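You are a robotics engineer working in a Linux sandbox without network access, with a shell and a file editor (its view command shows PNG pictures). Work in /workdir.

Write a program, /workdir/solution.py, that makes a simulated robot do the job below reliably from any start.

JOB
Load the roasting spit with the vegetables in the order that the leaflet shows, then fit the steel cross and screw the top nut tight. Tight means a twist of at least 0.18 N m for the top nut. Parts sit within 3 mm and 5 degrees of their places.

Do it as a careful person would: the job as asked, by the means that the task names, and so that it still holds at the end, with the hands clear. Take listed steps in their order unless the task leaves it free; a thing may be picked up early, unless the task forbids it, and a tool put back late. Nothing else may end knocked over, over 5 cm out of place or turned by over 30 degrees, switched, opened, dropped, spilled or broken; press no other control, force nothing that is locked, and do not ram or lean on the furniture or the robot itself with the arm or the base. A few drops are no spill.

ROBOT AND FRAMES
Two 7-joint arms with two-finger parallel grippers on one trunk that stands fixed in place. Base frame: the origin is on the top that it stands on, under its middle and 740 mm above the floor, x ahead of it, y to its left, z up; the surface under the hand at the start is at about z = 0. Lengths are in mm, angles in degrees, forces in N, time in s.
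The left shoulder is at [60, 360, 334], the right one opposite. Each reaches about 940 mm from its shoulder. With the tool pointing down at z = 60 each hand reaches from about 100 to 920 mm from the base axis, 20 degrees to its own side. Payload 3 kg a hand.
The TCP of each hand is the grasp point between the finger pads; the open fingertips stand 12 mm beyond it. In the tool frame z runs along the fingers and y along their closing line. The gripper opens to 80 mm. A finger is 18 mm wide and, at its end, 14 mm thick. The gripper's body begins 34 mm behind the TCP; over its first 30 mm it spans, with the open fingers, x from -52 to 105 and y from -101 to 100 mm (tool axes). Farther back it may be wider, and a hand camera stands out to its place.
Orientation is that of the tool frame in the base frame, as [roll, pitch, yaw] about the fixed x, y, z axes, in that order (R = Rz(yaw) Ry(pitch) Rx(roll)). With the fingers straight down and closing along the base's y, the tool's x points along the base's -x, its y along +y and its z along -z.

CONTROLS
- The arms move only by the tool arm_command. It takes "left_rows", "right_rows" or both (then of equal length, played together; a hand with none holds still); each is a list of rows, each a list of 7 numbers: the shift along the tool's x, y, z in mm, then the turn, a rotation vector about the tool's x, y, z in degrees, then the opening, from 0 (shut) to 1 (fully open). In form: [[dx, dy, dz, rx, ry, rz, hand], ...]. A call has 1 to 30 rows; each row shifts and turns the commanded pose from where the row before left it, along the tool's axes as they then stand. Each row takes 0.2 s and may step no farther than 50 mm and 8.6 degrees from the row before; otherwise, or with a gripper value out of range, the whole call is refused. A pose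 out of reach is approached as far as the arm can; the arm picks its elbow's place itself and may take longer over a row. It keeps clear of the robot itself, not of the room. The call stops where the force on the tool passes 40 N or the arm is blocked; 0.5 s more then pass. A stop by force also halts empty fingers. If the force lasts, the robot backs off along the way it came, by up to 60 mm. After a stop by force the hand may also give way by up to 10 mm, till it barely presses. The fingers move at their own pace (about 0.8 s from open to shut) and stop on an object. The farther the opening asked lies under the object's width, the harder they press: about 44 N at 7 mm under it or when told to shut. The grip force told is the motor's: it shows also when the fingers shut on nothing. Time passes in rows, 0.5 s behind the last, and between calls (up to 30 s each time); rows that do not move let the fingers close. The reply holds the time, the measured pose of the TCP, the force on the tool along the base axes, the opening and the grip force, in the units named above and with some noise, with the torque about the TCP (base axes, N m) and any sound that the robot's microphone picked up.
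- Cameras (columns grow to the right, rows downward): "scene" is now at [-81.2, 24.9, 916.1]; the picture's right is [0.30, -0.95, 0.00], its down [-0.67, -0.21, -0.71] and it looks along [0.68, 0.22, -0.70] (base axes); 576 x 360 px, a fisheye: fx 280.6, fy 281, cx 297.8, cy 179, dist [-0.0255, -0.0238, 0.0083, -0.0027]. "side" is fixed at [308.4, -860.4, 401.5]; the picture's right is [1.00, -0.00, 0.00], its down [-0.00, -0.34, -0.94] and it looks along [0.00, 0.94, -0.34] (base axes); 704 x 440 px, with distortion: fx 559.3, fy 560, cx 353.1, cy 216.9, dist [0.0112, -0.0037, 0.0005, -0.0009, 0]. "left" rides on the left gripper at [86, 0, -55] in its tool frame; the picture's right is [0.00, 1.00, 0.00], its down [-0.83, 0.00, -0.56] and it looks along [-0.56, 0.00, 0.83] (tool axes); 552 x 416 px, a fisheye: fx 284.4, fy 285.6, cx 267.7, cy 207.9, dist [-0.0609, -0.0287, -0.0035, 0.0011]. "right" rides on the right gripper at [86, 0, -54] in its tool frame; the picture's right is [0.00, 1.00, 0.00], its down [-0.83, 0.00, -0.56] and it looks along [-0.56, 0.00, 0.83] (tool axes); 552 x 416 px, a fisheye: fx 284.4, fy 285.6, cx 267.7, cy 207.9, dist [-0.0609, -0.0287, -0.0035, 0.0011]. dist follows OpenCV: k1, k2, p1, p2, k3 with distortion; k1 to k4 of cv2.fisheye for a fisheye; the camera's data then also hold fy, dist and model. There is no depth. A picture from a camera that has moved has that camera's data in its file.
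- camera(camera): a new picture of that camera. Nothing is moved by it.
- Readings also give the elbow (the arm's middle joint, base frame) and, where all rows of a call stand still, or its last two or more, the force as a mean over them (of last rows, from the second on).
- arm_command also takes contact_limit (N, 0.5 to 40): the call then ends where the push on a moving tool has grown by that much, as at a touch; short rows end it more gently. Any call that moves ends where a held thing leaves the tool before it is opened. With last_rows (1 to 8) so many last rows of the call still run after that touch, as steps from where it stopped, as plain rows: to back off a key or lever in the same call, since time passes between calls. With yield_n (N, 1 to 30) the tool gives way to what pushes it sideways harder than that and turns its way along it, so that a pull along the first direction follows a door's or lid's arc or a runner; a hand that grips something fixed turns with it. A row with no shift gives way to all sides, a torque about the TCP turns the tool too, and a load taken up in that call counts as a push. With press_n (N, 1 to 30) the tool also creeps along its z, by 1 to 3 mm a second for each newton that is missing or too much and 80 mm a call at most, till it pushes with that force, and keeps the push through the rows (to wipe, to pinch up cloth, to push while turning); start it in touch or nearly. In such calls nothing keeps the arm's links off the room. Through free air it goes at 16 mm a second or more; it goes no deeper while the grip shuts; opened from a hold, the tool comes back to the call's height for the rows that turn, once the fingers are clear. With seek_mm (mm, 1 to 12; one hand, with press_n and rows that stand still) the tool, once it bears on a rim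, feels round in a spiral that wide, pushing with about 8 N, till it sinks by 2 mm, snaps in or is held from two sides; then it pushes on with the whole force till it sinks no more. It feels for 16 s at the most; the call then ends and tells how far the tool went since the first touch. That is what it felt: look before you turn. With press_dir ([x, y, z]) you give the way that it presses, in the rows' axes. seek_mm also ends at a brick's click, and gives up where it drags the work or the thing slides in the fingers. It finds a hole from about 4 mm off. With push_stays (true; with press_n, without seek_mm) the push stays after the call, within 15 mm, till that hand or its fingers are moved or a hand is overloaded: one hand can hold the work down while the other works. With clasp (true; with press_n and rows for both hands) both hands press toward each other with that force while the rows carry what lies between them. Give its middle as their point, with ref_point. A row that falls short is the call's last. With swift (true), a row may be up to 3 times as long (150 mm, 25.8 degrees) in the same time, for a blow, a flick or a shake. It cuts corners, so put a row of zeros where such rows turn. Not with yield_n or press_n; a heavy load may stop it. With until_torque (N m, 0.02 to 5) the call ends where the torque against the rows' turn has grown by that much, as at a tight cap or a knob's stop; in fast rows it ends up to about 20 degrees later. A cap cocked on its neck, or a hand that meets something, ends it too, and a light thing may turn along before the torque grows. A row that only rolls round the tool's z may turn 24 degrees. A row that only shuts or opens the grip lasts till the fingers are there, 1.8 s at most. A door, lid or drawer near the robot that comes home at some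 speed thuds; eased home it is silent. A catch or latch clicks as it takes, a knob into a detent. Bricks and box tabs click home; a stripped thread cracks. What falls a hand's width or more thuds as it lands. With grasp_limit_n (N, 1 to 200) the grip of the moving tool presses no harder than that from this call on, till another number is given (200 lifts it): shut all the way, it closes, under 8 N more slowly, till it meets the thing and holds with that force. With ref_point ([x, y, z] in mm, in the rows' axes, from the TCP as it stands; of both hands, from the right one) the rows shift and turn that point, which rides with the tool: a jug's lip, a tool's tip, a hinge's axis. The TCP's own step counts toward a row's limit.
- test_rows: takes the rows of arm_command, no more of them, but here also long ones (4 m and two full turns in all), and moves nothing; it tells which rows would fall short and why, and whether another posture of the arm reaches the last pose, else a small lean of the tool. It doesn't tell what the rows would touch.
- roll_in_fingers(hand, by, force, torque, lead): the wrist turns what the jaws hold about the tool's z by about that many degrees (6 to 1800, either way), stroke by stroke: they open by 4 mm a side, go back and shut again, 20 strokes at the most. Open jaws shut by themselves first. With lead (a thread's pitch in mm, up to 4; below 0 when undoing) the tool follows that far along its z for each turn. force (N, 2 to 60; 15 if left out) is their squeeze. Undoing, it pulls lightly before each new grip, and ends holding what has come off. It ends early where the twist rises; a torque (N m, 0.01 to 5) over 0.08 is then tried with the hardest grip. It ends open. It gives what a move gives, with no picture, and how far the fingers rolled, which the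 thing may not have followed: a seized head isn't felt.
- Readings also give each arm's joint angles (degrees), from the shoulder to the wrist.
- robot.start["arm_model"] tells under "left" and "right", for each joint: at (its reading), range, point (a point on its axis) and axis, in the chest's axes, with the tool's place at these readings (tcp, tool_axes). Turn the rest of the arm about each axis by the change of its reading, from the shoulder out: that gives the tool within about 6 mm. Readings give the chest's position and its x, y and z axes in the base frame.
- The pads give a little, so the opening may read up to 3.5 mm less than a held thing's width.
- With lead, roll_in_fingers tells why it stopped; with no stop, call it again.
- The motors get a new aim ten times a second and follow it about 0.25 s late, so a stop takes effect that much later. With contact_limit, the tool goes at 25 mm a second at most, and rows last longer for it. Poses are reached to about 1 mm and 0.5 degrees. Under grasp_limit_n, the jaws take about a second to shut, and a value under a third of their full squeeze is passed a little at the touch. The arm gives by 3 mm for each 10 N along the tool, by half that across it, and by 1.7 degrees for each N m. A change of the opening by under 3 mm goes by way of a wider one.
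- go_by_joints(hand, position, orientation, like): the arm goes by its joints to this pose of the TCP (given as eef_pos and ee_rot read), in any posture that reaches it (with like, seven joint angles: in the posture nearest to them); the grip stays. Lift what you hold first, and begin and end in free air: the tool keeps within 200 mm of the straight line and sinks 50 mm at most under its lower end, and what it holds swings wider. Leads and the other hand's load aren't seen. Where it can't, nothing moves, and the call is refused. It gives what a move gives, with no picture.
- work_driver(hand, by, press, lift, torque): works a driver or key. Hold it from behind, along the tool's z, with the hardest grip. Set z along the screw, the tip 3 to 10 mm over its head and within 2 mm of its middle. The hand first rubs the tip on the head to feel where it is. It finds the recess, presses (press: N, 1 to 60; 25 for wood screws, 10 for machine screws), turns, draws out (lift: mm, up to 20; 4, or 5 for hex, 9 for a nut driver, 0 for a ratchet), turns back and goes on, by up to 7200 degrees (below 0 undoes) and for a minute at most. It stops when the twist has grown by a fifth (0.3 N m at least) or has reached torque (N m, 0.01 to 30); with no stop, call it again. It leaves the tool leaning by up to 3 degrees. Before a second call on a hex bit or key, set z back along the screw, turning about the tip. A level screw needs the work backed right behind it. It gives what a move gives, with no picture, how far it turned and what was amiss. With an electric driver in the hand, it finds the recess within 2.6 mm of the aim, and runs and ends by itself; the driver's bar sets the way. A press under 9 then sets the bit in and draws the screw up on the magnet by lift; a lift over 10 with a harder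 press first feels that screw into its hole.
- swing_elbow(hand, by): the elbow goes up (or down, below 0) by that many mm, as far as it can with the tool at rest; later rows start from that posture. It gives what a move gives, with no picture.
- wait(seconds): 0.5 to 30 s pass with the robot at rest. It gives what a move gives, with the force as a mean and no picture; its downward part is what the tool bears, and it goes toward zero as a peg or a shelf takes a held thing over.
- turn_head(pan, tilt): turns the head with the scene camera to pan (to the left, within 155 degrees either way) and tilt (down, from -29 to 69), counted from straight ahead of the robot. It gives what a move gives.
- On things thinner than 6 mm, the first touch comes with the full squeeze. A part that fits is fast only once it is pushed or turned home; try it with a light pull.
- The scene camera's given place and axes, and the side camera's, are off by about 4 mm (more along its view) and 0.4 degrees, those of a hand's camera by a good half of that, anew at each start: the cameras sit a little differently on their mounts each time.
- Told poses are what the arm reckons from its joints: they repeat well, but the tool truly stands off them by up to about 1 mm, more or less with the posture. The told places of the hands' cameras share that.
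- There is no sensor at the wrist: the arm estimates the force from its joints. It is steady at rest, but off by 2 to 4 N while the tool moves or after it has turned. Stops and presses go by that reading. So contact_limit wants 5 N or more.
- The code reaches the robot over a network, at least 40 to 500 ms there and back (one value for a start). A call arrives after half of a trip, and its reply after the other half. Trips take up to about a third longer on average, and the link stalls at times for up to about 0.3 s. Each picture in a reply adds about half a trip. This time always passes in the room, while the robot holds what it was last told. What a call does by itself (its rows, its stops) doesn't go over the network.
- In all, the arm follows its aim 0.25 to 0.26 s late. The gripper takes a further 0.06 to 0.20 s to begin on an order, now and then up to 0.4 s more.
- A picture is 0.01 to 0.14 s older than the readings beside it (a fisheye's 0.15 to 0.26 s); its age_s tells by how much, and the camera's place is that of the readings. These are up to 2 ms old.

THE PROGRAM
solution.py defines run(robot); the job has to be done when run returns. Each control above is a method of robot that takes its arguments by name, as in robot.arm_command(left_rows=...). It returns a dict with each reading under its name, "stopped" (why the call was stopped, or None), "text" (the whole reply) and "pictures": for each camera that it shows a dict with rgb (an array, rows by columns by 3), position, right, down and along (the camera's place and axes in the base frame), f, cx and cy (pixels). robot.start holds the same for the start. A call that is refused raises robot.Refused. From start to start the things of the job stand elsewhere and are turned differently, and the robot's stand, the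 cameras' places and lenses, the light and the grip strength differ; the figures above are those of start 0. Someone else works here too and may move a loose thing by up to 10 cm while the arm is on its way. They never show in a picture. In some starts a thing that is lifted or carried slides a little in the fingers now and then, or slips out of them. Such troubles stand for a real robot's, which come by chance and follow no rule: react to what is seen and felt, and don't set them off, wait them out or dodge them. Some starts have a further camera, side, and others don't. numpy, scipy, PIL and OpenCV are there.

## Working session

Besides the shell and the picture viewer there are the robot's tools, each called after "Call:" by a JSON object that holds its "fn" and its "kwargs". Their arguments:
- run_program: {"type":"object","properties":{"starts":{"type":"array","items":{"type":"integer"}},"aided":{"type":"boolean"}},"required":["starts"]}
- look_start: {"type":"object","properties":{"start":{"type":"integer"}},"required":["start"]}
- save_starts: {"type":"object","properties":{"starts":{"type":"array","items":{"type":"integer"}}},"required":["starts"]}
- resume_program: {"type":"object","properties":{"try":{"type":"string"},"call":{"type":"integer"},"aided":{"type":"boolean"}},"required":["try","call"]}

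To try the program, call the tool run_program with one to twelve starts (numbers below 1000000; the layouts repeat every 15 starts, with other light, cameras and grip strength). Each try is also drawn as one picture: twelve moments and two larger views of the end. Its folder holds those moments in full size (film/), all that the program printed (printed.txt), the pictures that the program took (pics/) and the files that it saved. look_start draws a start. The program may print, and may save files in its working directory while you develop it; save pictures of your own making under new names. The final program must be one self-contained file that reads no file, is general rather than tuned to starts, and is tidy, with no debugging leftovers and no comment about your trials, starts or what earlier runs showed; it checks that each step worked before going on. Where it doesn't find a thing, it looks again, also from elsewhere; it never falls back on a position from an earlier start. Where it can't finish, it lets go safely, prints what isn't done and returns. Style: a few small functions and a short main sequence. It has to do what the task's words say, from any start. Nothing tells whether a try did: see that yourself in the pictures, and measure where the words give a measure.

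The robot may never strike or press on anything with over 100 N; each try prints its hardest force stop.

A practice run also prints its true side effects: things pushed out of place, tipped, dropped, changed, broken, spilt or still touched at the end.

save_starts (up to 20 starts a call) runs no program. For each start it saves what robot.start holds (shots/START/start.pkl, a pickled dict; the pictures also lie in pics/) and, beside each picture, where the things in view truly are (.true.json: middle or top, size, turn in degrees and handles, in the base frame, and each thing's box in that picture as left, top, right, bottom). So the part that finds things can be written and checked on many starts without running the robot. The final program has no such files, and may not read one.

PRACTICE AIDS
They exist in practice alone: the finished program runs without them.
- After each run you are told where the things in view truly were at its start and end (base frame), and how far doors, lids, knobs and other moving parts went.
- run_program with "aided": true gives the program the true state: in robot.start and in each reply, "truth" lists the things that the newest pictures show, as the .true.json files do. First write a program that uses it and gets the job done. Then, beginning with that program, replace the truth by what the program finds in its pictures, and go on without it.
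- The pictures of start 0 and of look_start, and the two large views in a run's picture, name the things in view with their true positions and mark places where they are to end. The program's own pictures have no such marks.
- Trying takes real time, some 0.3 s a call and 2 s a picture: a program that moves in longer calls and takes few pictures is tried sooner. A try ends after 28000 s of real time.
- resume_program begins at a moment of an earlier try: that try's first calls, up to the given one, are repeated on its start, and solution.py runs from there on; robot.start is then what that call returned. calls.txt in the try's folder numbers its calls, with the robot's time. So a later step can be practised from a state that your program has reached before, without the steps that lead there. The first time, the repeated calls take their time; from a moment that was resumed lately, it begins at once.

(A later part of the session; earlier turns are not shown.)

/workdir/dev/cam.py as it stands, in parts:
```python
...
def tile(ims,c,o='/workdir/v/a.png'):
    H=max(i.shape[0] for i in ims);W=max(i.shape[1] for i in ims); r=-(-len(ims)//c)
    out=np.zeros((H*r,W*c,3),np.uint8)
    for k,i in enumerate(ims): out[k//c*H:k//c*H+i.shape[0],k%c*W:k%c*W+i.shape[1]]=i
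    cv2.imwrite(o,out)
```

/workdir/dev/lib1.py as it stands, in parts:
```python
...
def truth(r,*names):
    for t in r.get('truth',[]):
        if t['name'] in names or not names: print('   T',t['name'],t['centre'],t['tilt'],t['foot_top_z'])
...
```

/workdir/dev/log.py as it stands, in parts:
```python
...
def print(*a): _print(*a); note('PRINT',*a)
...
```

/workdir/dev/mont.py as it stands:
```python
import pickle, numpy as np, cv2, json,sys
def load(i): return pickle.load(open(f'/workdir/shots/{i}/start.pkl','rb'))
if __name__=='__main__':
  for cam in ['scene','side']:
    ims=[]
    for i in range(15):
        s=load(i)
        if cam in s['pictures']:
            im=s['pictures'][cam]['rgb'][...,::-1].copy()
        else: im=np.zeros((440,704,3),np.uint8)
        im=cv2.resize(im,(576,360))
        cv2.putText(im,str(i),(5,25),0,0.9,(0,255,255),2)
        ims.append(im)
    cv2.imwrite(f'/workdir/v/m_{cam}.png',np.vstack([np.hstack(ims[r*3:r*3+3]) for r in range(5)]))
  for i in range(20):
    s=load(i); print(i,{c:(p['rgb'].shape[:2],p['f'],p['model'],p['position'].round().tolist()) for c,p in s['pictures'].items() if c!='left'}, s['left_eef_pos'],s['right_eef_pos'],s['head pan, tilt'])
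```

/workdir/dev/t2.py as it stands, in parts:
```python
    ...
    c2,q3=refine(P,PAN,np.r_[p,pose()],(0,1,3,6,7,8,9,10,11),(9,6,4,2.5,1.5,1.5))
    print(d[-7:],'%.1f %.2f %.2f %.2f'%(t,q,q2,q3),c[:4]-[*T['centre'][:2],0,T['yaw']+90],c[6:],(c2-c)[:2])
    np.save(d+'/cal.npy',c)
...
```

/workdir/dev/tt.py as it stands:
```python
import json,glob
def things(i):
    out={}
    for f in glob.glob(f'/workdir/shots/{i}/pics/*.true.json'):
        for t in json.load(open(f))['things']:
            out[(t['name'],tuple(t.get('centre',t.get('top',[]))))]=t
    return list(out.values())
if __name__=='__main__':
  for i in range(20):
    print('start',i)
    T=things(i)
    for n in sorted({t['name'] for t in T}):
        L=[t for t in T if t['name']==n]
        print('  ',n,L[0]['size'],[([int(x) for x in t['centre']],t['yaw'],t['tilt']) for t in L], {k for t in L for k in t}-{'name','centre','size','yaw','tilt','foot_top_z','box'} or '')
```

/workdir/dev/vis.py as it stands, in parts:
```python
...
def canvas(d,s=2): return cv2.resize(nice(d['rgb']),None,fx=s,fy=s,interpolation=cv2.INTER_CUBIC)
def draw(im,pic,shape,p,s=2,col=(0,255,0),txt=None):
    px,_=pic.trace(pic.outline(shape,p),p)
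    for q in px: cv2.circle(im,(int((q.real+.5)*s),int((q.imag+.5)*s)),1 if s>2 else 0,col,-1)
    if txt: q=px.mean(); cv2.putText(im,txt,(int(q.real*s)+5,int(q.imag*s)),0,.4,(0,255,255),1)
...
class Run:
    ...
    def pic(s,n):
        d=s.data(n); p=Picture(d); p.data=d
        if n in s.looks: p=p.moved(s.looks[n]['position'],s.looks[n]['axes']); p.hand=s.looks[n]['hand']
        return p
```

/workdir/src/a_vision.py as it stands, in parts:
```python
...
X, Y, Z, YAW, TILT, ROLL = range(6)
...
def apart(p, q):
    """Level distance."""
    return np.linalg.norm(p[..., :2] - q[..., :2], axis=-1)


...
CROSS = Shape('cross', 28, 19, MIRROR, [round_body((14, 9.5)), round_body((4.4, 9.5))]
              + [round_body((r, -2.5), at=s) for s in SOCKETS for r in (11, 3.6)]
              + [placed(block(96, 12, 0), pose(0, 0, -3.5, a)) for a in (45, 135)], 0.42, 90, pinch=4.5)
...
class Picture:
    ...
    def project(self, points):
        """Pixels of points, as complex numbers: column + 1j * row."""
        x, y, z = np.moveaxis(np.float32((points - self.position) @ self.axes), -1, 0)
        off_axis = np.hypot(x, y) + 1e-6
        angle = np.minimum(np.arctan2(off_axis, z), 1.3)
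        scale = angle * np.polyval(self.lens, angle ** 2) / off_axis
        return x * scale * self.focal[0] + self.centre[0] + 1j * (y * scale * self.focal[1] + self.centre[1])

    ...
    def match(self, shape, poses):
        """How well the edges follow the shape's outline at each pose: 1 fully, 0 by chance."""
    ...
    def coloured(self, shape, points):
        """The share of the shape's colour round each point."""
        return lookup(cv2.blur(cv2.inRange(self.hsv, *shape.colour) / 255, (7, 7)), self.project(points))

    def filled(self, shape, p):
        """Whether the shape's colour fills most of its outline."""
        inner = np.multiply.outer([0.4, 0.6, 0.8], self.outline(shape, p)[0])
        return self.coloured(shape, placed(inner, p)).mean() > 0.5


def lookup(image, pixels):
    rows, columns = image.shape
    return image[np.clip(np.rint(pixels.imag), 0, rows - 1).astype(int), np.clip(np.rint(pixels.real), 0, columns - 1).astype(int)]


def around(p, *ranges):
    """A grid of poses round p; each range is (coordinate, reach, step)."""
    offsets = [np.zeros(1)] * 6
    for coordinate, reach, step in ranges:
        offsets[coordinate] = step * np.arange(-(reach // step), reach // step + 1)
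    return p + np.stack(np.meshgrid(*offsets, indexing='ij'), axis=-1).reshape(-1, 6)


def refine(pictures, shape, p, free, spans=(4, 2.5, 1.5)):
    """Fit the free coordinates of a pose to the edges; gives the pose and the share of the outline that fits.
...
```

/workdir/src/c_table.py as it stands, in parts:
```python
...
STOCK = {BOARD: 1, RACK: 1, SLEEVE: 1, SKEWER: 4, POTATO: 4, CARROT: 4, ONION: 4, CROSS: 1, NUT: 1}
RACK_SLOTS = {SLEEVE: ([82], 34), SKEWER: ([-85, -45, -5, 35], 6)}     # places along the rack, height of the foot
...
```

Call:
{"fn": "run_program", "kwargs": {"starts": [15,16,18,19,20,21,23,24,25,26,27,28], "aided": true}}

```text
start 15: the program ran to its end; ended at 954 s after 551 calls; force stops 0; side effects: none; picture: runs/011_start15/film.png
truly, at the start (base frame, mm): spit pan middle [282.0, -10.0, 88.0], turned -91.0 degrees; post sleeve middle [427.0, -395.0, 101.0], turned -88.0 degrees; skewer middle [423.0, -229.0, 81.0], turned -88.0 degrees; new potato middle [190.0, 220.0, 27.0], turned -108.0 degrees; carrot chunk middle [259.0, 194.0, 22.0], turned -108.0 degrees; red onion middle [329.0, 168.0, 25.0], turned -108.0 degrees; skewer middle [424.0, -269.0, 81.0], turned -88.0 degrees; red onion middle [347.0, 242.0, 25.0], turned -28.0 degrees; carrot chunk middle [278.0, 268.0, 22.0], turned -28.0 degrees; new potato middle [208.0, 294.0, 27.0], turned -28.0 degrees; skewer middle [425.0, -309.0, 81.0], turned -88.0 degrees; new potato middle [238.0, 365.0, 27.0], turned 52.0 degrees; carrot chunk middle [307.0, 338.0, 22.0], turned 52.0 degrees; red onion middle [376.0, 312.0, 25.0], turned 52.0 degrees; skewer middle [427.0, -349.0, 81.0], turned -88.0 degrees; red onion middle [395.0, 386.0, 25.0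], turned 132.0 degrees
truly, at the end (base frame, mm): spit pan middle [282.0, -10.0, 88.0], turned -91.0 degrees; post sleeve middle [282.0, -10.0, 79.0], turned -61.0 degrees; skewer middle [323.0, -52.0, 87.0], turned -2.0 degrees; new potato middle [241.0, 31.0, 56.0], turned -92.0 degrees; carrot chunk middle [324.0, 30.0, 85.0], turned -141.0 degrees; red onion middle [325.0, 31.0, 54.0], turned 175.0 degrees; skewer middle [240.0, -51.0, 87.0], turned -75.0 degrees; red onion middle [240.0, -50.0, 54.0], turned -88.0 degrees; carrot chunk middle [242.0, 31.0, 89.0], turned 29.0 degrees; new potato middle [322.0, -52.0, 56.0], turned -14.0 degrees; skewer middle [242.0, 31.0, 87.0], turned -31.0 degrees; new potato middle [238.0, 365.0, 27.0], turned 52.0 degrees; carrot chunk middle [241.0, -51.0, 85.0], turned -23.0 degrees; red onion middle [241.0, 32.0, 120.0], turned 96.0 degrees; skewer middle [324.0, 30.0, 87.0], turned -75.0 degrees; red onion middle [450.0, 242.0, 19.0], turned 13.0 degrees
327 potato: the potato is no longer where it was
338 potato: the potato is no longer where it was
349 potato: the potato is no longer where it was
382 potato: the potato is no longer where it was
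393 potato: the potato is no longer where it was
404 potato: the potato is no longer where it was
428 onion: things have moved round the onion
446 onion: no onion is to be seen
464 onion: no onion is to be seen
491 cross: the cross is no longer where it was
498 cross: the cross is no longer where it was
505 cross: the cross is no longer where it was
535 nut: the nut is no longer where it was
542 nut: the nut is no longer where it was
549 nut: the nut is no longer where it was

start 16: the program ran to its end; ended at 780 s after 487 calls; force stops 0; side effects: sp spider is still touched; picture: runs/011_start16/film.png
truly, at the start (base frame, mm): spit pan middle [271.0, -25.0, 88.0], turned -99.0 degrees; post sleeve middle [389.0, -399.0, 101.0], turned -97.0 degrees; skewer middle [410.0, -235.0, 81.0], turned -97.0 degrees; new potato middle [177.0, 232.0, 27.0], turned -114.0 degrees; carrot chunk middle [244.0, 200.0, 22.0], turned -114.0 degrees; red onion middle [311.0, 168.0, 25.0], turned -114.0 degrees; skewer middle [405.0, -275.0, 81.0], turned -97.0 degrees; red onion middle [335.0, 240.0, 25.0], turned -34.0 degrees; carrot chunk middle [269.0, 272.0, 22.0], turned -34.0 degrees; new potato middle [202.0, 304.0, 27.0], turned -34.0 degrees; skewer middle [401.0, -314.0, 81.0], turned -97.0 degrees; new potato middle [238.0, 372.0, 27.0], turned 46.0 degrees; carrot chunk middle [305.0, 339.0, 22.0], turned 46.0 degrees; red onion middle [371.0, 307.0, 25.0], turned 46.0 degrees; skewer middle [396.0, -354.0, 81.0], turned -97.0 degrees; red onion middle [396.0, 379.0, 25.0], turned 126.0 degrees
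truly, at the end (base frame, mm): spit pan middle [271.0, -25.0, 88.0], turned -99.0 degrees; post sleeve middle [271.0, -25.0, 79.0], turned -54.0 degrees; skewer middle [304.0, -71.0, 87.0], turned -24.0 degrees; new potato middle [236.0, 23.0, 56.0], turned -107.0 degrees; carrot chunk middle [319.0, 9.0, 85.0], turned -155.0 degrees; red onion middle [318.0, 10.0, 54.0], turned -168.0 degrees; skewer middle [224.0, -58.0, 87.0], turned -84.0 degrees; red onion middle [224.0, -58.0, 54.0], turned -103.0 degrees; carrot chunk middle [236.0, 22.0, 89.0], turned -14.0 degrees; new potato middle [224.0, -57.0, 118.0], turned -32.0 degrees; skewer middle [237.0, 23.0, 87.0], turned -39.0 degrees; new potato middle [317.0, 8.0, 118.0], turned -113.0 degrees; carrot chunk middle [224.0, -58.0, 85.0], turned 67.0 degrees; red onion middle [236.0, 23.0, 120.0], turned 128.0 degrees; skewer middle [318.0, 9.0, 87.0], turned -84.0 degrees; red onion middle [390.0, 275.0, 25.0], turned 112.0 degrees
454 onion: the onion is no longer where it was
461 onion: the onion is no longer where it was
468 onion: the onion is no longer where it was
481 cross: there is no room to set the cross down
483 cross: there is no room to set the cross down
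485 cross: there is no room to set the cross down

start 18: the program ran to its end; ended at 754 s after 426 calls; force stops 0; side effects: sp onion2 is still touched; picture: runs/011_start18/film.png
truly, at the start (base frame, mm): spit pan middle [287.0, -12.0, 88.0], turned -81.0 degrees; post sleeve middle [413.0, -355.0, 101.0], turned -81.0 degrees; skewer middle [390.0, -191.0, 81.0], turned -81.0 degrees; new potato middle [242.0, 223.0, 27.0], turned -102.0 degrees; carrot chunk middle [314.0, 206.0, 22.0], turned -102.0 degrees; red onion middle [386.0, 188.0, 25.0], turned -102.0 degrees; skewer middle [396.0, -231.0, 81.0], turned -81.0 degrees; red onion middle [395.0, 263.0, 25.0], turned -22.0 degrees; carrot chunk middle [323.0, 281.0, 22.0], turned -22.0 degrees; new potato middle [251.0, 299.0, 27.0], turned -22.0 degrees; skewer middle [402.0, -270.0, 81.0], turned -81.0 degrees; new potato middle [273.0, 372.0, 27.0], turned 58.0 degrees; carrot chunk middle [344.0, 354.0, 22.0], turned 58.0 degrees; red onion middle [416.0, 337.0, 25.0], turned 58.0 degrees; skewer middle [408.0, -310.0, 81.0], turned -81.0 degrees; red onion middle [426.0, 412.0, 25.0], turned 138.0 degrees
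truly, at the end (base frame, mm): spit pan middle [287.0, -12.0, 88.0], turned -81.0 degrees; post sleeve middle [288.0, -12.0, 79.0], turned -66.0 degrees; skewer middle [335.0, -46.0, 87.0], turned -5.0 degrees; new potato middle [240.0, 22.0, 56.0], turned -75.0 degrees; carrot chunk middle [321.0, 35.0, 85.0], turned -122.0 degrees; red onion middle [322.0, 35.0, 54.0], turned -165.0 degrees; skewer middle [253.0, -60.0, 87.0], turned -80.0 degrees; red onion middle [253.0, -61.0, 54.0], turned 25.0 degrees; carrot chunk middle [240.0, 22.0, 89.0], turned 51.0 degrees; new potato middle [333.0, -46.0, 56.0], turned 4.0 degrees; skewer middle [240.0, 21.0, 87.0], turned -36.0 degrees; new potato middle [322.0, 35.0, 118.0], turned 22.0 degrees; carrot chunk middle [254.0, -59.0, 85.0], turned -21.0 degrees; red onion middle [382.0, -243.0, 744.0], turned -26.0 degrees; skewer middle [321.0, 34.0, 87.0], turned 24.0 degrees; red onion middle [426.0, 412.0, 25.0], turned 138.0 degrees
203 potato: the potato is no longer where it was
250 carrot: the carrot is no longer where it was
255 carrot: things have moved round the carrot
362 onion: the onion is no longer where it was
369 onion: the onion is no longer where it was

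start 19: the program ran to its end; ended at 779 s after 480 calls; force stops 0; side effects: sp spider is still touched; picture: runs/011_start19/film.png
truly, at the start (base frame, mm): spit pan middle [261.0, -20.0, 88.0], turned -83.0 degrees; post sleeve middle [425.0, -258.0, 101.0], turned -91.0 degrees; skewer middle [428.0, -93.0, 81.0], turned -91.0 degrees; new potato middle [259.0, 167.0, 27.0], turned -85.0 degrees; carrot chunk middle [333.0, 170.0, 22.0], turned -85.0 degrees; red onion middle [407.0, 174.0, 25.0], turned -85.0 degrees; skewer middle [428.0, -133.0, 81.0], turned -91.0 degrees; red onion middle [395.0, 249.0, 25.0], turned -5.0 degrees; carrot chunk middle [321.0, 246.0, 22.0], turned -5.0 degrees; new potato middle [247.0, 243.0, 27.0], turned -5.0 degrees; skewer middle [427.0, -173.0, 81.0], turned -91.0 degrees; new potato middle [247.0, 319.0, 27.0], turned 75.0 degrees; carrot chunk middle [321.0, 322.0, 22.0], turned 75.0 degrees; red onion middle [395.0, 325.0, 25.0], turned 75.0 degrees; skewer middle [427.0, -213.0, 81.0], turned -91.0 degrees; red onion middle [383.0, 400.0, 25.0], turned 155.0 degrees
truly, at the end (base frame, mm): spit pan middle [261.0, -20.0, 88.0], turned -83.0 degrees; post sleeve middle [260.0, -20.0, 79.0], turned -53.0 degrees; skewer middle [307.0, -56.0, 87.0], turned -8.0 degrees; new potato middle [214.0, 15.0, 56.0], turned -75.0 degrees; carrot chunk middle [297.0, 24.0, 51.0], turned -77.0 degrees; red onion middle [215.0, 15.0, 120.0], turned -69.0 degrees; skewer middle [227.0, -66.0, 87.0], turned -68.0 degrees; red onion middle [306.0, -55.0, 120.0], turned 109.0 degrees; carrot chunk middle [216.0, 14.0, 89.0], turned 1.0 degrees; new potato middle [307.0, -55.0, 56.0], turned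 -8.0 degrees; skewer middle [215.0, 15.0, 87.0], turned -22.0 degrees; new potato middle [297.0, 25.0, 84.0], turned -14.0 degrees; carrot chunk middle [226.0, -67.0, 51.0], turned -19.0 degrees; red onion middle [395.0, 325.0, 25.0], turned 75.0 degrees; skewer middle [297.0, 24.0, 87.0], turned -67.0 degrees; red onion middle [383.0, 400.0, 25.0], turned 155.0 degrees
143 onion: the onion is no longer where it was
150 onion: the onion is no longer where it was
157 onion: the onion is no longer where it was
186 onion: the onion is no longer where it was
194 onion: the onion is no longer where it was
202 onion: the onion is no longer where it was
343 potato: the potato is no longer where it was
350 potato: the potato is no longer where it was
474 cross: there is no room to set the cross down
476 cross: there is no room to set the cross down
478 cross: there is no room to set the cross down

start 20: the program ran to its end; ended at 796 s after 521 calls; force stops 0; side effects: none; picture: runs/011_start20/film.png
truly, at the start (base frame, mm): spit pan middle [349.0, -20.0, 88.0], turned -100.0 degrees; post sleeve middle [439.0, -380.0, 101.0], turned -87.0 degrees; skewer middle [432.0, -215.0, 81.0], turned -87.0 degrees; new potato middle [293.0, 169.0, 27.0], turned -90.0 degrees; carrot chunk middle [367.0, 167.0, 22.0], turned -90.0 degrees; red onion middle [441.0, 164.0, 25.0], turned -90.0 degrees; skewer middle [434.0, -255.0, 81.0], turned -87.0 degrees; red onion middle [434.0, 240.0, 25.0], turned -10.0 degrees; carrot chunk middle [360.0, 243.0, 22.0], turned -10.0 degrees; new potato middle [286.0, 245.0, 27.0], turned -10.0 degrees; skewer middle [436.0, -295.0, 81.0], turned -87.0 degrees; new potato middle [291.0, 321.0, 27.0], turned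 70.0 degrees; carrot chunk middle [365.0, 319.0, 22.0], turned 70.0 degrees; red onion middle [439.0, 316.0, 25.0], turned 70.0 degrees; skewer middle [438.0, -334.0, 81.0], turned -87.0 degrees; red onion middle [433.0, 392.0, 25.0], turned 150.0 degrees
truly, at the end (base frame, mm): spit pan middle [349.0, -20.0, 88.0], turned -100.0 degrees; post sleeve middle [349.0, -20.0, 79.0], turned -85.0 degrees; skewer middle [382.0, -68.0, 87.0], turned -26.0 degrees; new potato middle [315.0, 28.0, 56.0], turned -98.0 degrees; carrot chunk middle [397.0, 13.0, 85.0], turned -146.0 degrees; red onion middle [398.0, 14.0, 54.0], turned -84.0 degrees; skewer middle [302.0, -53.0, 87.0], turned -101.0 degrees; red onion middle [303.0, -52.0, 54.0], turned -2.0 degrees; carrot chunk middle [317.0, 28.0, 89.0], turned 25.0 degrees; new potato middle [383.0, -67.0, 56.0], turned 69.0 degrees; skewer middle [316.0, 28.0, 87.0], turned -43.0 degrees; new potato middle [397.0, 13.0, 118.0], turned 61.0 degrees; carrot chunk middle [303.0, -52.0, 85.0], turned -32.0 degrees; red onion middle [439.0, 316.0, 25.0], turned 70.0 degrees; skewer middle [397.0, 13.0, 87.0], turned -85.0 degrees; red onion middle [433.0, 392.0, 25.0], turned 150.0 degrees
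370 onion: the onion is no longer where it was
378 onion: the onion is no longer where it was
386 onion: the onion is no longer where it was
434 onion: the onion is no longer where it was
442 onion: the onion is no longer where it was
450 onion: the onion is no longer where it was
511 nut: 21 (left hand): the arm was blocked (forearm on something outside); th
513 nut: m stopped short: stopped in row 3 (left hand): the arm was blocked; th
519 nut: things have moved round the nut

start 21: the program crashed; ended at 760 s after 479 calls; force stops 0; side effects: sp spider is still touched; picture: runs/011_start21/film.png
truly, at the start (base frame, mm): spit pan middle [322.0, -35.0, 88.0], turned -87.0 degrees; post sleeve middle [392.0, -352.0, 101.0], turned -104.0 degrees; skewer middle [433.0, -192.0, 81.0], turned -104.0 degrees; new potato middle [181.0, 216.0, 27.0], turned -115.0 degrees; carrot chunk middle [247.0, 182.0, 22.0], turned -115.0 degrees; red onion middle [313.0, 147.0, 25.0], turned -115.0 degrees; skewer middle [423.0, -231.0, 81.0], turned -104.0 degrees; red onion middle [340.0, 218.0, 25.0], turned -35.0 degrees; carrot chunk middle [274.0, 253.0, 22.0], turned -35.0 degrees; new potato middle [209.0, 287.0, 27.0], turned -35.0 degrees; skewer middle [414.0, -270.0, 81.0], turned -104.0 degrees; new potato middle [247.0, 353.0, 27.0], turned 45.0 degrees; carrot chunk middle [312.0, 319.0, 22.0], turned 45.0 degrees; red onion middle [378.0, 284.0, 25.0], turned 45.0 degrees; skewer middle [404.0, -309.0, 81.0], turned -104.0 degrees; red onion middle [405.0, 356.0, 25.0], turned 125.0 degrees
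truly, at the end (base frame, mm): spit pan middle [322.0, -35.0, 88.0], turned -87.0 degrees; post sleeve middle [322.0, -35.0, 79.0], turned -102.0 degrees; skewer middle [366.0, -74.0, 87.0], turned -26.0 degrees; new potato middle [279.0, 5.0, 56.0], turned -80.0 degrees; carrot chunk middle [361.0, 8.0, 85.0], turned -146.0 degrees; red onion middle [361.0, 9.0, 54.0], turned -169.0 degrees; skewer middle [284.0, -78.0, 87.0], turned -72.0 degrees; red onion middle [284.0, -77.0, 54.0], turned -93.0 degrees; carrot chunk middle [284.0, -78.0, 85.0], turned -69.0 degrees; new potato middle [366.0, -74.0, 56.0], turned -74.0 degrees; skewer middle [279.0, 4.0, 87.0], turned -26.0 degrees; new potato middle [361.0, 8.0, 118.0], turned -115.0 degrees; carrot chunk middle [278.0, 4.0, 89.0], turned 72.0 degrees; red onion middle [278.0, 4.0, 120.0], turned 94.0 degrees; skewer middle [361.0, 8.0, 87.0], turned -86.0 degrees; red onion middle [365.0, -73.0, 120.0], turned 146.0 degrees
246 carrot: the right arm stopped short: out of reach
277 carrot: the right arm stopped short: out of reach
317 carrot: the place of the carrot is out of reach
399 potato: the potato is no longer where it was
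406 potato: the potato is no longer where it was
413 potato: the potato is no longer where it was
469 cross: 10 (left hand): the arm was blocked (forearm on something outside); th
473 cross:  2 (left hand): the arm was blocked (forearm on something outside); th
477 cross:  3 (left hand): the arm was blocked (forearm on something outside); th
Traceback (most recent call last):
  File "solution.py", line 854, in run
    try: _run(r)
         ~~~~^^^
  File "solution.py", line 822, in run
    cook.hand.park()
    ~~~~~~~~~~~~~~^^
  File "solution.py", line 391, in park
    self.travel(pose(*(self.shoulder[:2] + polar(340, inward)), 750, inward, 20))
    ~~~~~~~~~~~^^^^^^^^^^^^^^^^^^^^^^^^^^^^^^^^^^^^^^^^^^^^^^^^^^^^^^^^^^^^^^^^^^
  File "solution.py", line 383, in travel
    self.move(*self.route(goal))
    ~~~~~~~~~^^^^^^^^^^^^^^^^^^^
  File "solution.py", line 364, in move
    raise Setback(f'the {self.side} arm stopped short: {self.reply["stopped"] or "out of reach"}')
<run_path>.Setback: the left arm stopped short: stopped in row 3 (left hand): the arm was blocked (forearm on something outside); the commanded pose is now the measured one

start 23: the program ran to its end; ended at 1473 s after 696 calls; force stops 0; side effects: none; picture: runs/011_start23/film.png
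truly, at the start (base frame, mm): spit pan middle [278.0, 269.0, 88.0], turned -83.0 degrees; post sleeve middle [389.0, -53.0, 101.0], turned -106.0 degrees; skewer middle [437.0, 106.0, 81.0], turned -106.0 degrees; new potato middle [185.0, 478.0, 27.0], turned -89.0 degrees; carrot chunk middle [259.0, 476.0, 22.0], turned -89.0 degrees; red onion middle [333.0, 474.0, 25.0], turned -89.0 degrees; skewer middle [426.0, 67.0, 81.0], turned -106.0 degrees; red onion middle [326.0, 550.0, 25.0], turned -9.0 degrees; carrot chunk middle [252.0, 552.0, 22.0], turned -9.0 degrees; new potato middle [177.0, 554.0, 27.0], turned -9.0 degrees; skewer middle [415.0, 29.0, 81.0], turned -106.0 degrees; new potato middle [182.0, 630.0, 27.0], turned 71.0 degrees; carrot chunk middle [256.0, 628.0, 22.0], turned 71.0 degrees; red onion middle [330.0, 626.0, 25.0], turned 71.0 degrees; skewer middle [404.0, -9.0, 81.0], turned -106.0 degrees; red onion middle [323.0, 702.0, 25.0], turned 151.0 degrees
truly, at the end (base frame, mm): spit pan middle [278.0, 269.0, 88.0], turned -83.0 degrees; post sleeve middle [278.0, 269.0, 79.0], turned -68.0 degrees; skewer middle [324.0, 233.0, 87.0], turned -38.0 degrees; new potato middle [242.0, 224.0, 84.0], turned 7.0 degrees; carrot chunk middle [325.0, 234.0, 89.0], turned 10.0 degrees; red onion middle [333.0, 474.0, 25.0], turned -89.0 degrees; skewer middle [242.0, 223.0, 87.0], turned -84.0 degrees; red onion middle [314.0, 316.0, 54.0], turned -4.0 degrees; carrot chunk middle [243.0, 225.0, 51.0], turned -61.0 degrees; new potato middle [315.0, 315.0, 118.0], turned -178.0 degrees; skewer middle [232.0, 305.0, 87.0], turned -39.0 degrees; new potato middle [324.0, 234.0, 56.0], turned 30.0 degrees; carrot chunk middle [313.0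, 315.0, 85.0], turned 109.0 degrees; red onion middle [417.0, 250.0, 17.0], turned 147.0 degrees; skewer middle [314.0, 314.0, 87.0], turned -98.0 degrees; red onion middle [323.0, 702.0, 25.0], turned 151.0 degrees
233 onion: the onion is no longer where it was
240 onion: the onion is no longer where it was
247 onion: the onion is no longer where it was
313 carrot: the carrot is no longer where it was
318 carrot: things have moved round the carrot
548 onion: the onion is no longer where it was
572 onion: things have moved round the onion
580 onion: the onion is no longer where it was
633 onion: the onion is no longer where it was
640 onion: the onion is no longer where it was
647 onion: the onion is no longer where it was

start 24: the program ran to its end; ended at 1159 s after 610 calls; force stops 0; side effects: none; picture: runs/011_start24/film.png
truly, at the start (base frame, mm): spit pan middle [270.0, 177.0, 88.0], turned -81.0 degrees; post sleeve middle [395.0, -168.0, 101.0], turned -94.0 degrees; skewer middle [407.0, -3.0, 81.0], turned -94.0 degrees; new potato middle [205.0, 362.0, 27.0], turned -86.0 degrees; carrot chunk middle [279.0, 365.0, 22.0], turned -86.0 degrees; red onion middle [353.0, 368.0, 25.0], turned -86.0 degrees; skewer middle [405.0, -43.0, 81.0], turned -94.0 degrees; red onion middle [341.0, 443.0, 25.0], turned -6.0 degrees; carrot chunk middle [267.0, 440.0, 22.0], turned -6.0 degrees; new potato middle [193.0, 438.0, 27.0], turned -6.0 degrees; skewer middle [402.0, -83.0, 81.0], turned -94.0 degrees; new potato middle [193.0, 514.0, 27.0], turned 74.0 degrees; carrot chunk middle [267.0, 517.0, 22.0], turned 74.0 degrees; red onion middle [341.0, 519.0, 25.0], turned 74.0 degrees; skewer middle [399.0, -123.0, 81.0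], turned -94.0 degrees; red onion middle [329.0, 595.0, 25.0], turned 154.0 degrees
truly, at the end (base frame, mm): spit pan middle [270.0, 177.0, 88.0], turned -81.0 degrees; post sleeve middle [269.0, 178.0, 79.0], turned -97.0 degrees; skewer middle [316.0, 143.0, 87.0], turned -6.0 degrees; new potato middle [205.0, 362.0, 27.0], turned -86.0 degrees; carrot chunk middle [224.0, 213.0, 51.0], turned 174.0 degrees; red onion middle [353.0, 368.0, 25.0], turned -86.0 degrees; skewer middle [235.0, 131.0, 87.0], turned -68.0 degrees; red onion middle [341.0, 443.0, 25.0], turned -6.0 degrees; carrot chunk middle [236.0, 131.0, 51.0], turned 18.0 degrees; new potato middle [193.0, 438.0, 27.0], turned -6.0 degrees; skewer middle [223.0, 212.0, 87.0], turned -21.0 degrees; new potato middle [193.0, 514.0, 27.0], turned 74.0 degrees; carrot chunk middle [317.0, 144.0, 51.0], turned -63.0 degrees; red onion middle [341.0, 519.0, 25.0], turned 74.0 degrees; skewer middle [304.0, 224.0, 87.0], turned -66.0 degrees; red onion middle [329.0, 595.0, 25.0], turned 154.0 degrees
144 onion: the onion is no longer where it was
151 onion: the onion is no longer where it was
158 onion: the onion is no longer where it was
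168 potato: the potato is no longer where it was
178 potato: the potato is no longer where it was
188 potato: the potato is no longer where it was
195 onion: the onion is no longer where it was
202 onion: the onion is no longer where it was
209 onion: the onion is no longer where it was
219 potato: the potato is no longer where it was
229 potato: the potato is no longer where it was
239 potato: the potato is no longer where it was
430 potato: the potato is no longer where it was
441 potato: the potato is no longer where it was
452 potato: the potato is no longer where it was
459 onion: the onion is no longer where it was
466 onion: the onion is no longer where it was
473 onion: the onion is no longer where it was
529 onion: the onion is no longer where it was
536 onion: the onion is no longer where it was
543 onion: the onion is no longer where it was

start 25: the program ran to its end; ended at 745 s after 440 calls; force stops 0; side effects: sp spider is still touched; picture: runs/011_start25/film.png
truly, at the start (base frame, mm): spit pan middle [299.0, -22.0, 88.0], turned -105.0 degrees; post sleeve middle [394.0, -362.0, 101.0], turned -97.0 degrees; skewer middle [415.0, -198.0, 81.0], turned -97.0 degrees; new potato middle [266.0, 193.0, 27.0], turned -80.0 degrees; carrot chunk middle [339.0, 203.0, 22.0], turned -80.0 degrees; red onion middle [413.0, 213.0, 25.0], turned -80.0 degrees; skewer middle [410.0, -237.0, 81.0], turned -97.0 degrees; red onion middle [394.0, 287.0, 25.0], turned 0.0 degrees; carrot chunk middle [320.0, 277.0, 22.0], turned 0.0 degrees; new potato middle [247.0, 267.0, 27.0], turned 0.0 degrees; skewer middle [405.0, -277.0, 81.0], turned -97.0 degrees; new potato middle [239.0, 343.0, 27.0], turned 80.0 degrees; carrot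 chunk middle [313.0, 353.0, 22.0], turned 80.0 degrees; red onion middle [386.0, 363.0, 25.0], turned 80.0 degrees; skewer middle [401.0, -317.0, 81.0], turned -97.0 degrees; red onion middle [367.0, 437.0, 25.0], turned 160.0 degrees
truly, at the end (base frame, mm): spit pan middle [299.0, -22.0, 88.0], turned -105.0 degrees; post sleeve middle [300.0, -22.0, 79.0], turned -90.0 degrees; skewer middle [328.0, -73.0, 87.0], turned -30.0 degrees; new potato middle [272.0, 28.0, 56.0], turned -82.0 degrees; carrot chunk middle [349.0, 7.0, 85.0], turned -138.0 degrees; red onion middle [350.0, 7.0, 54.0], turned -37.0 degrees; skewer middle [249.0, -51.0, 87.0], turned -90.0 degrees; red onion middle [249.0, -50.0, 54.0], turned -15.0 degrees; carrot chunk middle [272.0, 28.0, 89.0], turned 29.0 degrees; new potato middle [328.0, -73.0, 56.0], turned -16.0 degrees; skewer middle [271.0, 28.0, 87.0], turned -45.0 degrees; new potato middle [350.0, 7.0, 118.0], turned -55.0 degrees; carrot chunk middle [249.0, -51.0, 85.0], turned -37.0 degrees; red onion middle [386.0, 363.0, 25.0], turned 80.0 degrees; skewer middle [350.0, 7.0, 87.0], turned -90.0 degrees; red onion middle [367.0, 437.0, 25.0], turned 160.0 degrees
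61 skewer: things have moved round the skewer
171 potato: the potato is no longer where it was
176 potato: things have moved round the potato
366 onion: the onion is no longer where it was
373 onion: the onion is no longer where it was
380 onion: the onion is no longer where it was
387 potato: the potato is no longer where it was
394 potato: the potato is no longer where it was
401 potato: the potato is no longer where it was
408 onion: the onion is no longer where it was
415 onion: the onion is no longer where it was
422 onion: the onion is no longer where it was
434 cross: there is no room to set the cross down
436 cross: there is no room to set the cross down
438 cross: there is no room to set the cross down

start 26: the program ran to its end; ended at 1142 s after 586 calls; force stops 0; side effects: none; picture: runs/011_start26/film.png
truly, at the start (base frame, mm): spit pan middle [320.0, -4.0, 88.0], turned -88.0 degrees; post sleeve middle [430.0, -340.0, 101.0], turned -87.0 degrees; skewer middle [422.0, -175.0, 81.0], turned -87.0 degrees; new potato middle [263.0, 180.0, 27.0], turned -79.0 degrees; carrot chunk middle [336.0, 191.0, 22.0], turned -79.0 degrees; red onion middle [410.0, 202.0, 25.0], turned -79.0 degrees; skewer middle [425.0, -215.0, 81.0], turned -87.0 degrees; red onion middle [390.0, 275.0, 25.0], turned 1.0 degrees; carrot chunk middle [317.0, 265.0, 22.0], turned 1.0 degrees; new potato middle [243.0, 254.0, 27.0], turned 1.0 degrees; skewer middle [427.0, -255.0, 81.0], turned -87.0 degrees; new potato middle [235.0, 330.0, 27.0], turned 81.0 degrees; carrot chunk middle [308.0, 341.0, 22.0], turned 81.0 degrees; red onion middle [382.0, 351.0, 25.0], turned 81.0 degrees; skewer middle [429.0, -295.0, 81.0], turned -87.0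 degrees; red onion middle [362.0, 425.0, 25.0], turned 161.0 degrees
truly, at the end (base frame, mm): spit pan middle [391.0, -42.0, 88.0], turned -86.0 degrees; post sleeve middle [391.0, -42.0, 79.0], turned -71.0 degrees; skewer middle [435.0, -80.0, 87.0], turned -26.0 degrees; new potato middle [347.0, -3.0, 56.0], turned 1.0 degrees; carrot chunk middle [430.0, 2.0, 85.0], turned -119.0 degrees; red onion middle [430.0, 3.0, 54.0], turned -18.0 degrees; skewer middle [353.0, -85.0, 87.0], turned -86.0 degrees; red onion middle [354.0, -85.0, 54.0], turned 5.0 degrees; carrot chunk middle [349.0, -4.0, 89.0], turned 51.0 degrees; new potato middle [436.0, -80.0, 56.0], turned 4.0 degrees; skewer middle [347.0, -4.0, 87.0], turned -26.0 degrees; new potato middle [430.0, 3.0, 118.0], turned 71.0 degrees; carrot chunk middle [353.0, -85.0, 85.0], turned -19.0 degrees; red onion middle [347.0, -3.0, 120.0], turned -108.0 degrees; skewer middle [429.0, 2.0, 87.0], turned -86.0 degrees; red onion middle [435.0, -79.0, 120.0], turned -135.0 degrees
456 onion: the onion is no longer where it was
463 onion: the onion is no longer where it was

start 27: the program ran to its end; ended at 1116 s after 565 calls; force stops 0; side effects: none; picture: runs/011_start27/film.png
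truly, at the start (base frame, mm): spit pan middle [313.0, 89.0, 88.0], turned -99.0 degrees; post sleeve middle [420.0, -246.0, 101.0], turned -100.0 degrees; skewer middle [450.0, -83.0, 81.0], turned -100.0 degrees; new potato middle [241.0, 283.0, 27.0], turned -83.0 degrees; carrot chunk middle [315.0, 289.0, 22.0], turned -83.0 degrees; red onion middle [389.0, 295.0, 25.0], turned -83.0 degrees; skewer middle [443.0, -123.0, 81.0], turned -100.0 degrees; red onion middle [373.0, 370.0, 25.0], turned -3.0 degrees; carrot chunk middle [300.0, 364.0, 22.0], turned -3.0 degrees; new potato middle [226.0, 358.0, 27.0], turned -3.0 degrees; skewer middle [436.0, -162.0, 81.0], turned -100.0 degrees; new potato middle [223.0, 434.0, 27.0], turned 77.0 degrees; carrot chunk middle [296.0, 440.0, 22.0], turned 77.0 degrees; red onion middle [370.0, 446.0, 25.0], turned 77.0 degrees; skewer middle [430.0, -201.0, 81.0], turned -100.0 degrees; red onion middle [355.0, 520.0, 25.0], turned 157.0 degrees
truly, at the end (base frame, mm): spit pan middle [313.0, 89.0, 88.0], turned -99.0 degrees; post sleeve middle [313.0, 89.0, 79.0], turned -114.0 degrees; skewer middle [347.0, 42.0, 87.0], turned -39.0 degrees; new potato middle [279.0, 137.0, 56.0], turned -91.0 degrees; carrot chunk middle [360.0, 123.0, 85.0], turned -155.0 degrees; red onion middle [361.0, 123.0, 54.0], turned -115.0 degrees; skewer middle [266.0, 56.0, 87.0], turned -85.0 degrees; red onion middle [266.0, 57.0, 54.0], turned 148.0 degrees; carrot chunk middle [279.0, 137.0, 89.0], turned 33.0 degrees; new potato middle [347.0, 42.0, 56.0], turned -32.0 degrees; skewer middle [279.0, 137.0, 87.0], turned -39.0 degrees; new potato middle [223.0, 434.0, 27.0], turned 77.0 degrees; carrot chunk middle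 [346.0, 42.0, 89.0], turned 105.0 degrees; red onion middle [279.0, 137.0, 120.0], turned -50.0 degrees; skewer middle [360.0, 123.0, 87.0], turned -84.0 degrees; red onion middle [355.0, 520.0, 25.0], turned 157.0 degrees
143 onion: the onion is no longer where it was
148 onion: things have moved round the onion
377 potato: the potato is no longer where it was
384 potato: the potato is no longer where it was
391 potato: the potato is no longer where it was
438 potato: the potato is no longer where it was
445 potato: the potato is no longer where it was
452 potato: the potato is no longer where it was
470 onion: the onion is no longer where it was
477 onion: the onion is no longer where it was
484 onion: the onion is no longer where it was

start 28: the program ran to its end; ended at 1216 s after 579 calls; force stops 0; side effects: none; picture: runs/011_start28/film.png
truly, at the start (base frame, mm): spit pan middle [264.0, -7.0, 88.0], turned -89.0 degrees; post sleeve middle [404.0, -377.0, 101.0], turned -104.0 degrees; skewer middle [444.0, -216.0, 81.0], turned -104.0 degrees; new potato middle [238.0, 170.0, 27.0], turned -97.0 degrees; carrot chunk middle [311.0, 158.0, 22.0], turned -97.0 degrees; red onion middle [384.0, 146.0, 25.0], turned -97.0 degrees; skewer middle [435.0, -255.0, 81.0], turned -104.0 degrees; red onion middle [388.0, 222.0, 25.0], turned -17.0 degrees; carrot chunk middle [315.0, 234.0, 22.0], turned -17.0 degrees; new potato middle [242.0, 246.0, 27.0], turned -17.0 degrees; skewer middle [426.0, -294.0, 81.0], turned -104.0 degrees; new potato middle [257.0, 321.0, 27.0], turned 63.0 degrees; carrot chunk middle [330.0, 309.0, 22.0], turned 63.0 degrees; red onion middle [403.0, 296.0, 25.0], turned 63.0 degrees; skewer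 middle [416.0, -333.0, 81.0], turned -104.0 degrees; red onion middle [407.0, 373.0, 25.0], turned 143.0 degrees
truly, at the end (base frame, mm): spit pan middle [264.0, -7.0, 88.0], turned -89.0 degrees; post sleeve middle [264.0, -8.0, 79.0], turned -74.0 degrees; skewer middle [306.0, -48.0, 87.0], turned -13.0 degrees; new potato middle [222.0, 34.0, 56.0], turned -77.0 degrees; carrot chunk middle [318.0, 139.0, 23.0], turned -174.0 degrees; red onion middle [305.0, 35.0, 54.0], turned -168.0 degrees; skewer middle [224.0, -49.0, 87.0], turned -73.0 degrees; red onion middle [225.0, -48.0, 54.0], turned -1.0 degrees; carrot chunk middle [304.0, 34.0, 85.0], turned -65.0 degrees; new potato middle [306.0, -47.0, 56.0], turned -4.0 degrees; skewer middle [223.0, 33.0, 87.0], turned -28.0 degrees; new potato middle [305.0, 35.0, 118.0], turned -13.0 degrees; carrot chunk middle [224.0, 34.0, 89.0], turned 69.0 degrees; red onion middle [222.0, 34.0, 120.0], turned 155.0 degrees; skewer middle [304.0, 34.0, 87.0], turned -74.0 degrees; red onion middle [306.0, -48.0, 92.0], turned 155.0 degrees
183 onion: the onion is no longer where it was
236 carrot: short: stopped in row 7 (right hand): the held thing left the tool; th
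310 carrot: hort: stopped in row 11 (right hand): the held thing left the tool; th
327 carrot: things have moved round the carrot
365 carrot: no carrot is to be seen
382 carrot: things have moved round the carrot
399 carrot: things have moved round the carrot
410 potato: the potato is no longer where it was
459 potato: the potato is no longer where it was
466 potato: the potato is no longer where it was
473 potato: the potato is no longer where it was
563 nut: the nut is no longer where it was
570 nut: the nut is no longer where it was
577 nut: the nut is no longer where it was
```

```bash
cd /workdir && cat > dev/picks.py <<'E'
from vis import *
import re
SH={s.name:s for s in STOCK}
TN=dict(potato='potato',carrot='carrot',onion='onion',skewer='skewer',sleeve='sleeve',cross='spider',nut='nut')
def arr(s): return np.array(s.split(),float)
def picks(r):
    L=open(r.d+'/log.txt').read().split('\n'); out=[]
    for i,l in enumerate(L):
        if l.startswith('PICK'):
            a=re.findall(r'\[(.*?)\]',l); ns=[]; res=None
            for m in L[i+1:]:
                if 'camera' in m: ns.append(int(m.split()[0][1:]))
                if m.startswith(('pinpoint','PRINT')): res=m; break
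            out.append((SH[l.split()[1]],l.split()[2],arr(a[0]),arr(a[1]),ns,res))
    return out
def true_of(r,ns,shape,p):
    T=[np.array(t['centre']) for n in ns for t in r.truth[n] if TN[shape.name] in t['name']]
    return min(T,key=lambda t:apart(t,p)) if T else None
if __name__=='__main__':
  for d in sys.argv[1:]:
    r=Run(d); print(d); seen=[]; good=[]
    for shape,side,p,g,ns,res in picks(r):
        if len(ns)<2 or shape in RACK_SLOTS: continue
        if any(s is shape and apart(p,q)<5 for s,q in seen): continue
        seen.append((shape,p))
        pics=[r.pic(n) for n in ns[::-1]]; t=true_of(r,ns,shape,p)
        P=around(p,(X,5,1),(Y,5,1),(Z,8,2)); sc=np.mean([q.match(shape,P) for q in pics],0); f,q=refine(pics,shape,P[sc.argmax()],(X,Y,Z,YAW))
        if res.startswith('pin'): good.append(round(q,2)); continue
        print('  ',ns,shape.name,side[0],'q %.2f'%q,'each',[round(refine([k],shape,f,(X,Y))[1],2) for k in pics],'col %.2f'%pics[0].coloured(shape,f[:3]),pics[0].filled(shape,f),'noise',[round(float(k.noise)**.5,3) for k in pics],'err',None if t is None else (f[:3]-t).round(1))
    print('   good',sorted(good))
E
python dev/picks.py $(ls runs | grep ^011) | sed 's/np.float64//g; s/[()]//g'
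```

```text
011_start15
   [325, 327] potato l q 0.58 each [0.52, 0.66] col 0.00 True noise [0.034, 0.029] err [20.2 73.6  2.7]
   [489, 491] cross r q 0.35 each [0.32, 0.41] col 1.00 True noise [0.027, 0.028] err None
   [496, 498] cross r q 0.40 each [0.32, 0.51] col 1.00 True noise [0.026, 0.027] err None
   [532, 535] nut r q 0.77 each [0.66, 1.0] col 0.61 False noise [0.017, 0.017] err None
   good [0.56, 0.58, 0.61, 0.61, 0.66, 0.67, 0.71, 0.71, 0.71, 0.74, 0.75, 0.76, 0.91]
011_start16
   [452, 454] onion r q 0.54 each [0.42, 0.79] col 1.00 True noise [0.025, 0.025] err [-0.5 -1.4  2.2]
   good [0.55, 0.56, 0.56, 0.58, 0.6, 0.61, 0.62, 0.63, 0.65, 0.66, 0.68, 0.72, 0.73, 0.73, 0.75, 0.75]
011_start18
   [201, 203] potato r q 0.53 each [0.51, 0.7] col 1.00 True noise [0.037, 0.038] err [0.1 0.1 2.1]
   [248, 250] carrot r q 0.38 each [0.04, 0.86] col 0.00 False noise [0.03, 0.031] err [-0.4  0.1  2.1]
   [360, 362] onion l q 0.51 each [0.48, 0.69] col 1.00 True noise [0.036, 0.038] err [-0.1 -0.7  0.6]
   good [0.58, 0.59, 0.61, 0.62, 0.62, 0.7, 0.74, 0.74, 0.74, 0.76]
011_start19
   [141, 143] onion r q 0.47 each [0.41, 0.69] col 1.00 True noise [0.041, 0.048] err [ 0.  -0.5  2.1]
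   [341, 343] potato r q 0.52 each [0.43, 0.65] col 1.00 True noise [0.047, 0.041] err [-0.2 -0.5  1.9]
   good [0.55, 0.57, 0.59, 0.59, 0.64, 0.7, 0.7, 0.72, 0.72, 0.72, 0.74]
011_start20
   [367, 370] onion l q 0.46 each [0.45, 0.64] col 1.00 True noise [0.057, 0.06] err [1.1 0.8 1.8]
   good [0.56, 0.58, 0.61, 0.63, 0.64, 0.65, 0.67, 0.7, 0.72, 0.73, 0.73, 0.74, 0.76, 0.76, 0.81]
011_start21
   [397, 399] potato l q 0.52 each [0.47, 0.64] col 0.55 True noise [0.047, 0.046] err [ -4.1 419.2 -26.1]
   good [0.58, 0.58, 0.59, 0.6, 0.62, 0.62, 0.62, 0.64, 0.68, 0.68, 0.74, 0.76, 0.78, 0.79]
011_start23
   [231, 233] onion l q 0.47 each [0.44, 0.69] col 1.00 True noise [0.033, 0.033] err [-1.  -0.9  1. ]
   [311, 313] carrot r q 0.37 each [0.04, 0.85] col 0.00 False noise [0.05, 0.048] err [ 1.9 -0.7 -3.3]
   [578, 580] onion l q 0.48 each [0.45, 0.78] col 1.00 True noise [0.031, 0.029] err [-0.8 -0.9  0.4]
   good [0.55, 0.57, 0.57, 0.59, 0.6, 0.61, 0.65, 0.65, 0.68, 0.72, 0.76, 0.76, 0.78, 0.78, 0.85]
011_start24
   [142, 144] onion l q 0.50 each [0.43, 0.65] col 1.00 True noise [0.046, 0.048] err [-1.5 -1.   2.9]
   [166, 168] potato l q 0.52 each [0.52, 0.64] col 0.43 True noise [0.056, 0.052] err [-11.   75.    1.4]
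   good [0.61, 0.64, 0.68, 0.7, 0.7, 0.72, 0.74, 0.75, 0.75, 0.83]
011_start25
   [169, 171] potato r q 0.38 each [0.11, 0.79] col 0.59 True noise [0.027, 0.03] err [ 1.6 -1.9  7.7]
   [364, 366] onion l q 0.45 each [0.45, 0.71] col 1.00 True noise [0.055, 0.05] err [-0.7 -0.1  1.4]
   [385, 387] potato l q 0.46 each [0.5, 0.57] col 0.00 True noise [0.044, 0.049] err [-50.6 388.7 -26.9]
   good [0.57, 0.59, 0.59, 0.65, 0.65, 0.65, 0.71, 0.74, 0.75, 0.75, 0.75]
011_start26
   [454, 456] onion l q 0.53 each [0.48, 0.7] col 1.00 True noise [0.03, 0.028] err [ 0.5  0.2 -0.9]
   good [0.56, 0.57, 0.58, 0.6, 0.61, 0.63, 0.64, 0.64, 0.65, 0.65, 0.66, 0.7, 0.74, 0.76, 0.79, 0.8, 0.81, 0.88, 0.91]
011_start27
   [141, 143] onion r q 0.34 each [0.08, 0.74] col 0.00 False noise [0.041, 0.046] err [-1.6 -3.2  7.3]
   [375, 377] potato l q 0.58 each [0.54, 0.63] col 0.00 True noise [0.047, 0.039] err [-14.5  74.4   2.3]
   [468, 470] onion l q 0.49 each [0.46, 0.66] col 1.00 True noise [0.042, 0.04] err [ 0.  -0.7  2.2]
   good [0.56, 0.57, 0.58, 0.58, 0.58, 0.61, 0.62, 0.65, 0.67, 0.69, 0.7, 0.72, 0.73, 0.75, 0.76, 0.8, 0.91]
011_start28
   [181, 183] onion r q 0.55 each [0.52, 0.64] col 1.00 True noise [0.049, 0.054] err [-0.6 -0.3  2.2]
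   [408, 410] potato l q 0.53 each [0.48, 0.64] col 0.00 True noise [0.046, 0.059] err [ 0.4 -0.2  1.1]
   [457, 459] potato l q 0.51 each [0.41, 0.71] col 0.00 True noise [0.049, 0.056] err [-43.6 362.4 -90. ]
   [561, 563] nut l q 0.70 each [0.55, 0.98] col 0.35 False noise [0.039, 0.042] err None
   good [0.56, 0.57, 0.57, 0.6, 0.62, 0.63, 0.66, 0.67, 0.67, 0.68, 0.69, 0.69, 0.71, 0.74]
```

```bash
cd /workdir && cat > dev/pv.py <<'E'
from picks import *
ims=[]
for a in sys.argv[1:]:
    d,n=a.split(':'); r=Run(d if '_' in d else '011_start'+d)
    for shape,side,p,g,ns,res in picks(r):
        if int(n) in ns:
            pics=[r.pic(n) for n in ns[::-1]]
            P=around(p,(X,5,1),(Y,5,1),(Z,8,2)); sc=np.mean([q.match(shape,P) for q in pics],0); f,q=refine(pics,shape,P[sc.argmax()],(X,Y,Z,YAW))
            for k in pics:
                c=k.project(f[:3]); h=100 if shape is CROSS else 50; s=200//h
                im=canvas(k.data,s); draw(im,k,shape,f,s); im=np.pad(im,((200,200),(200,200),(0,0))); y,x=int(c.imag*s),int(c.real*s); im=im[y:y+400,x:x+400].copy()
                cv2.putText(im,a+' '+str(lookup(k.hsv[...,0],c).round())+' %.2f %.2f'%(lookup(k.hsv[...,1],c),lookup(k.hsv[...,2],c)),(5,20),0,.6,(0,255,255),1); ims.append(im)
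tile(ims,4)
E
python dev/pv.py 15:325 15:489 15:532 19:141 25:385 28:561 20:367 18:248
```

```text
(no output)
```

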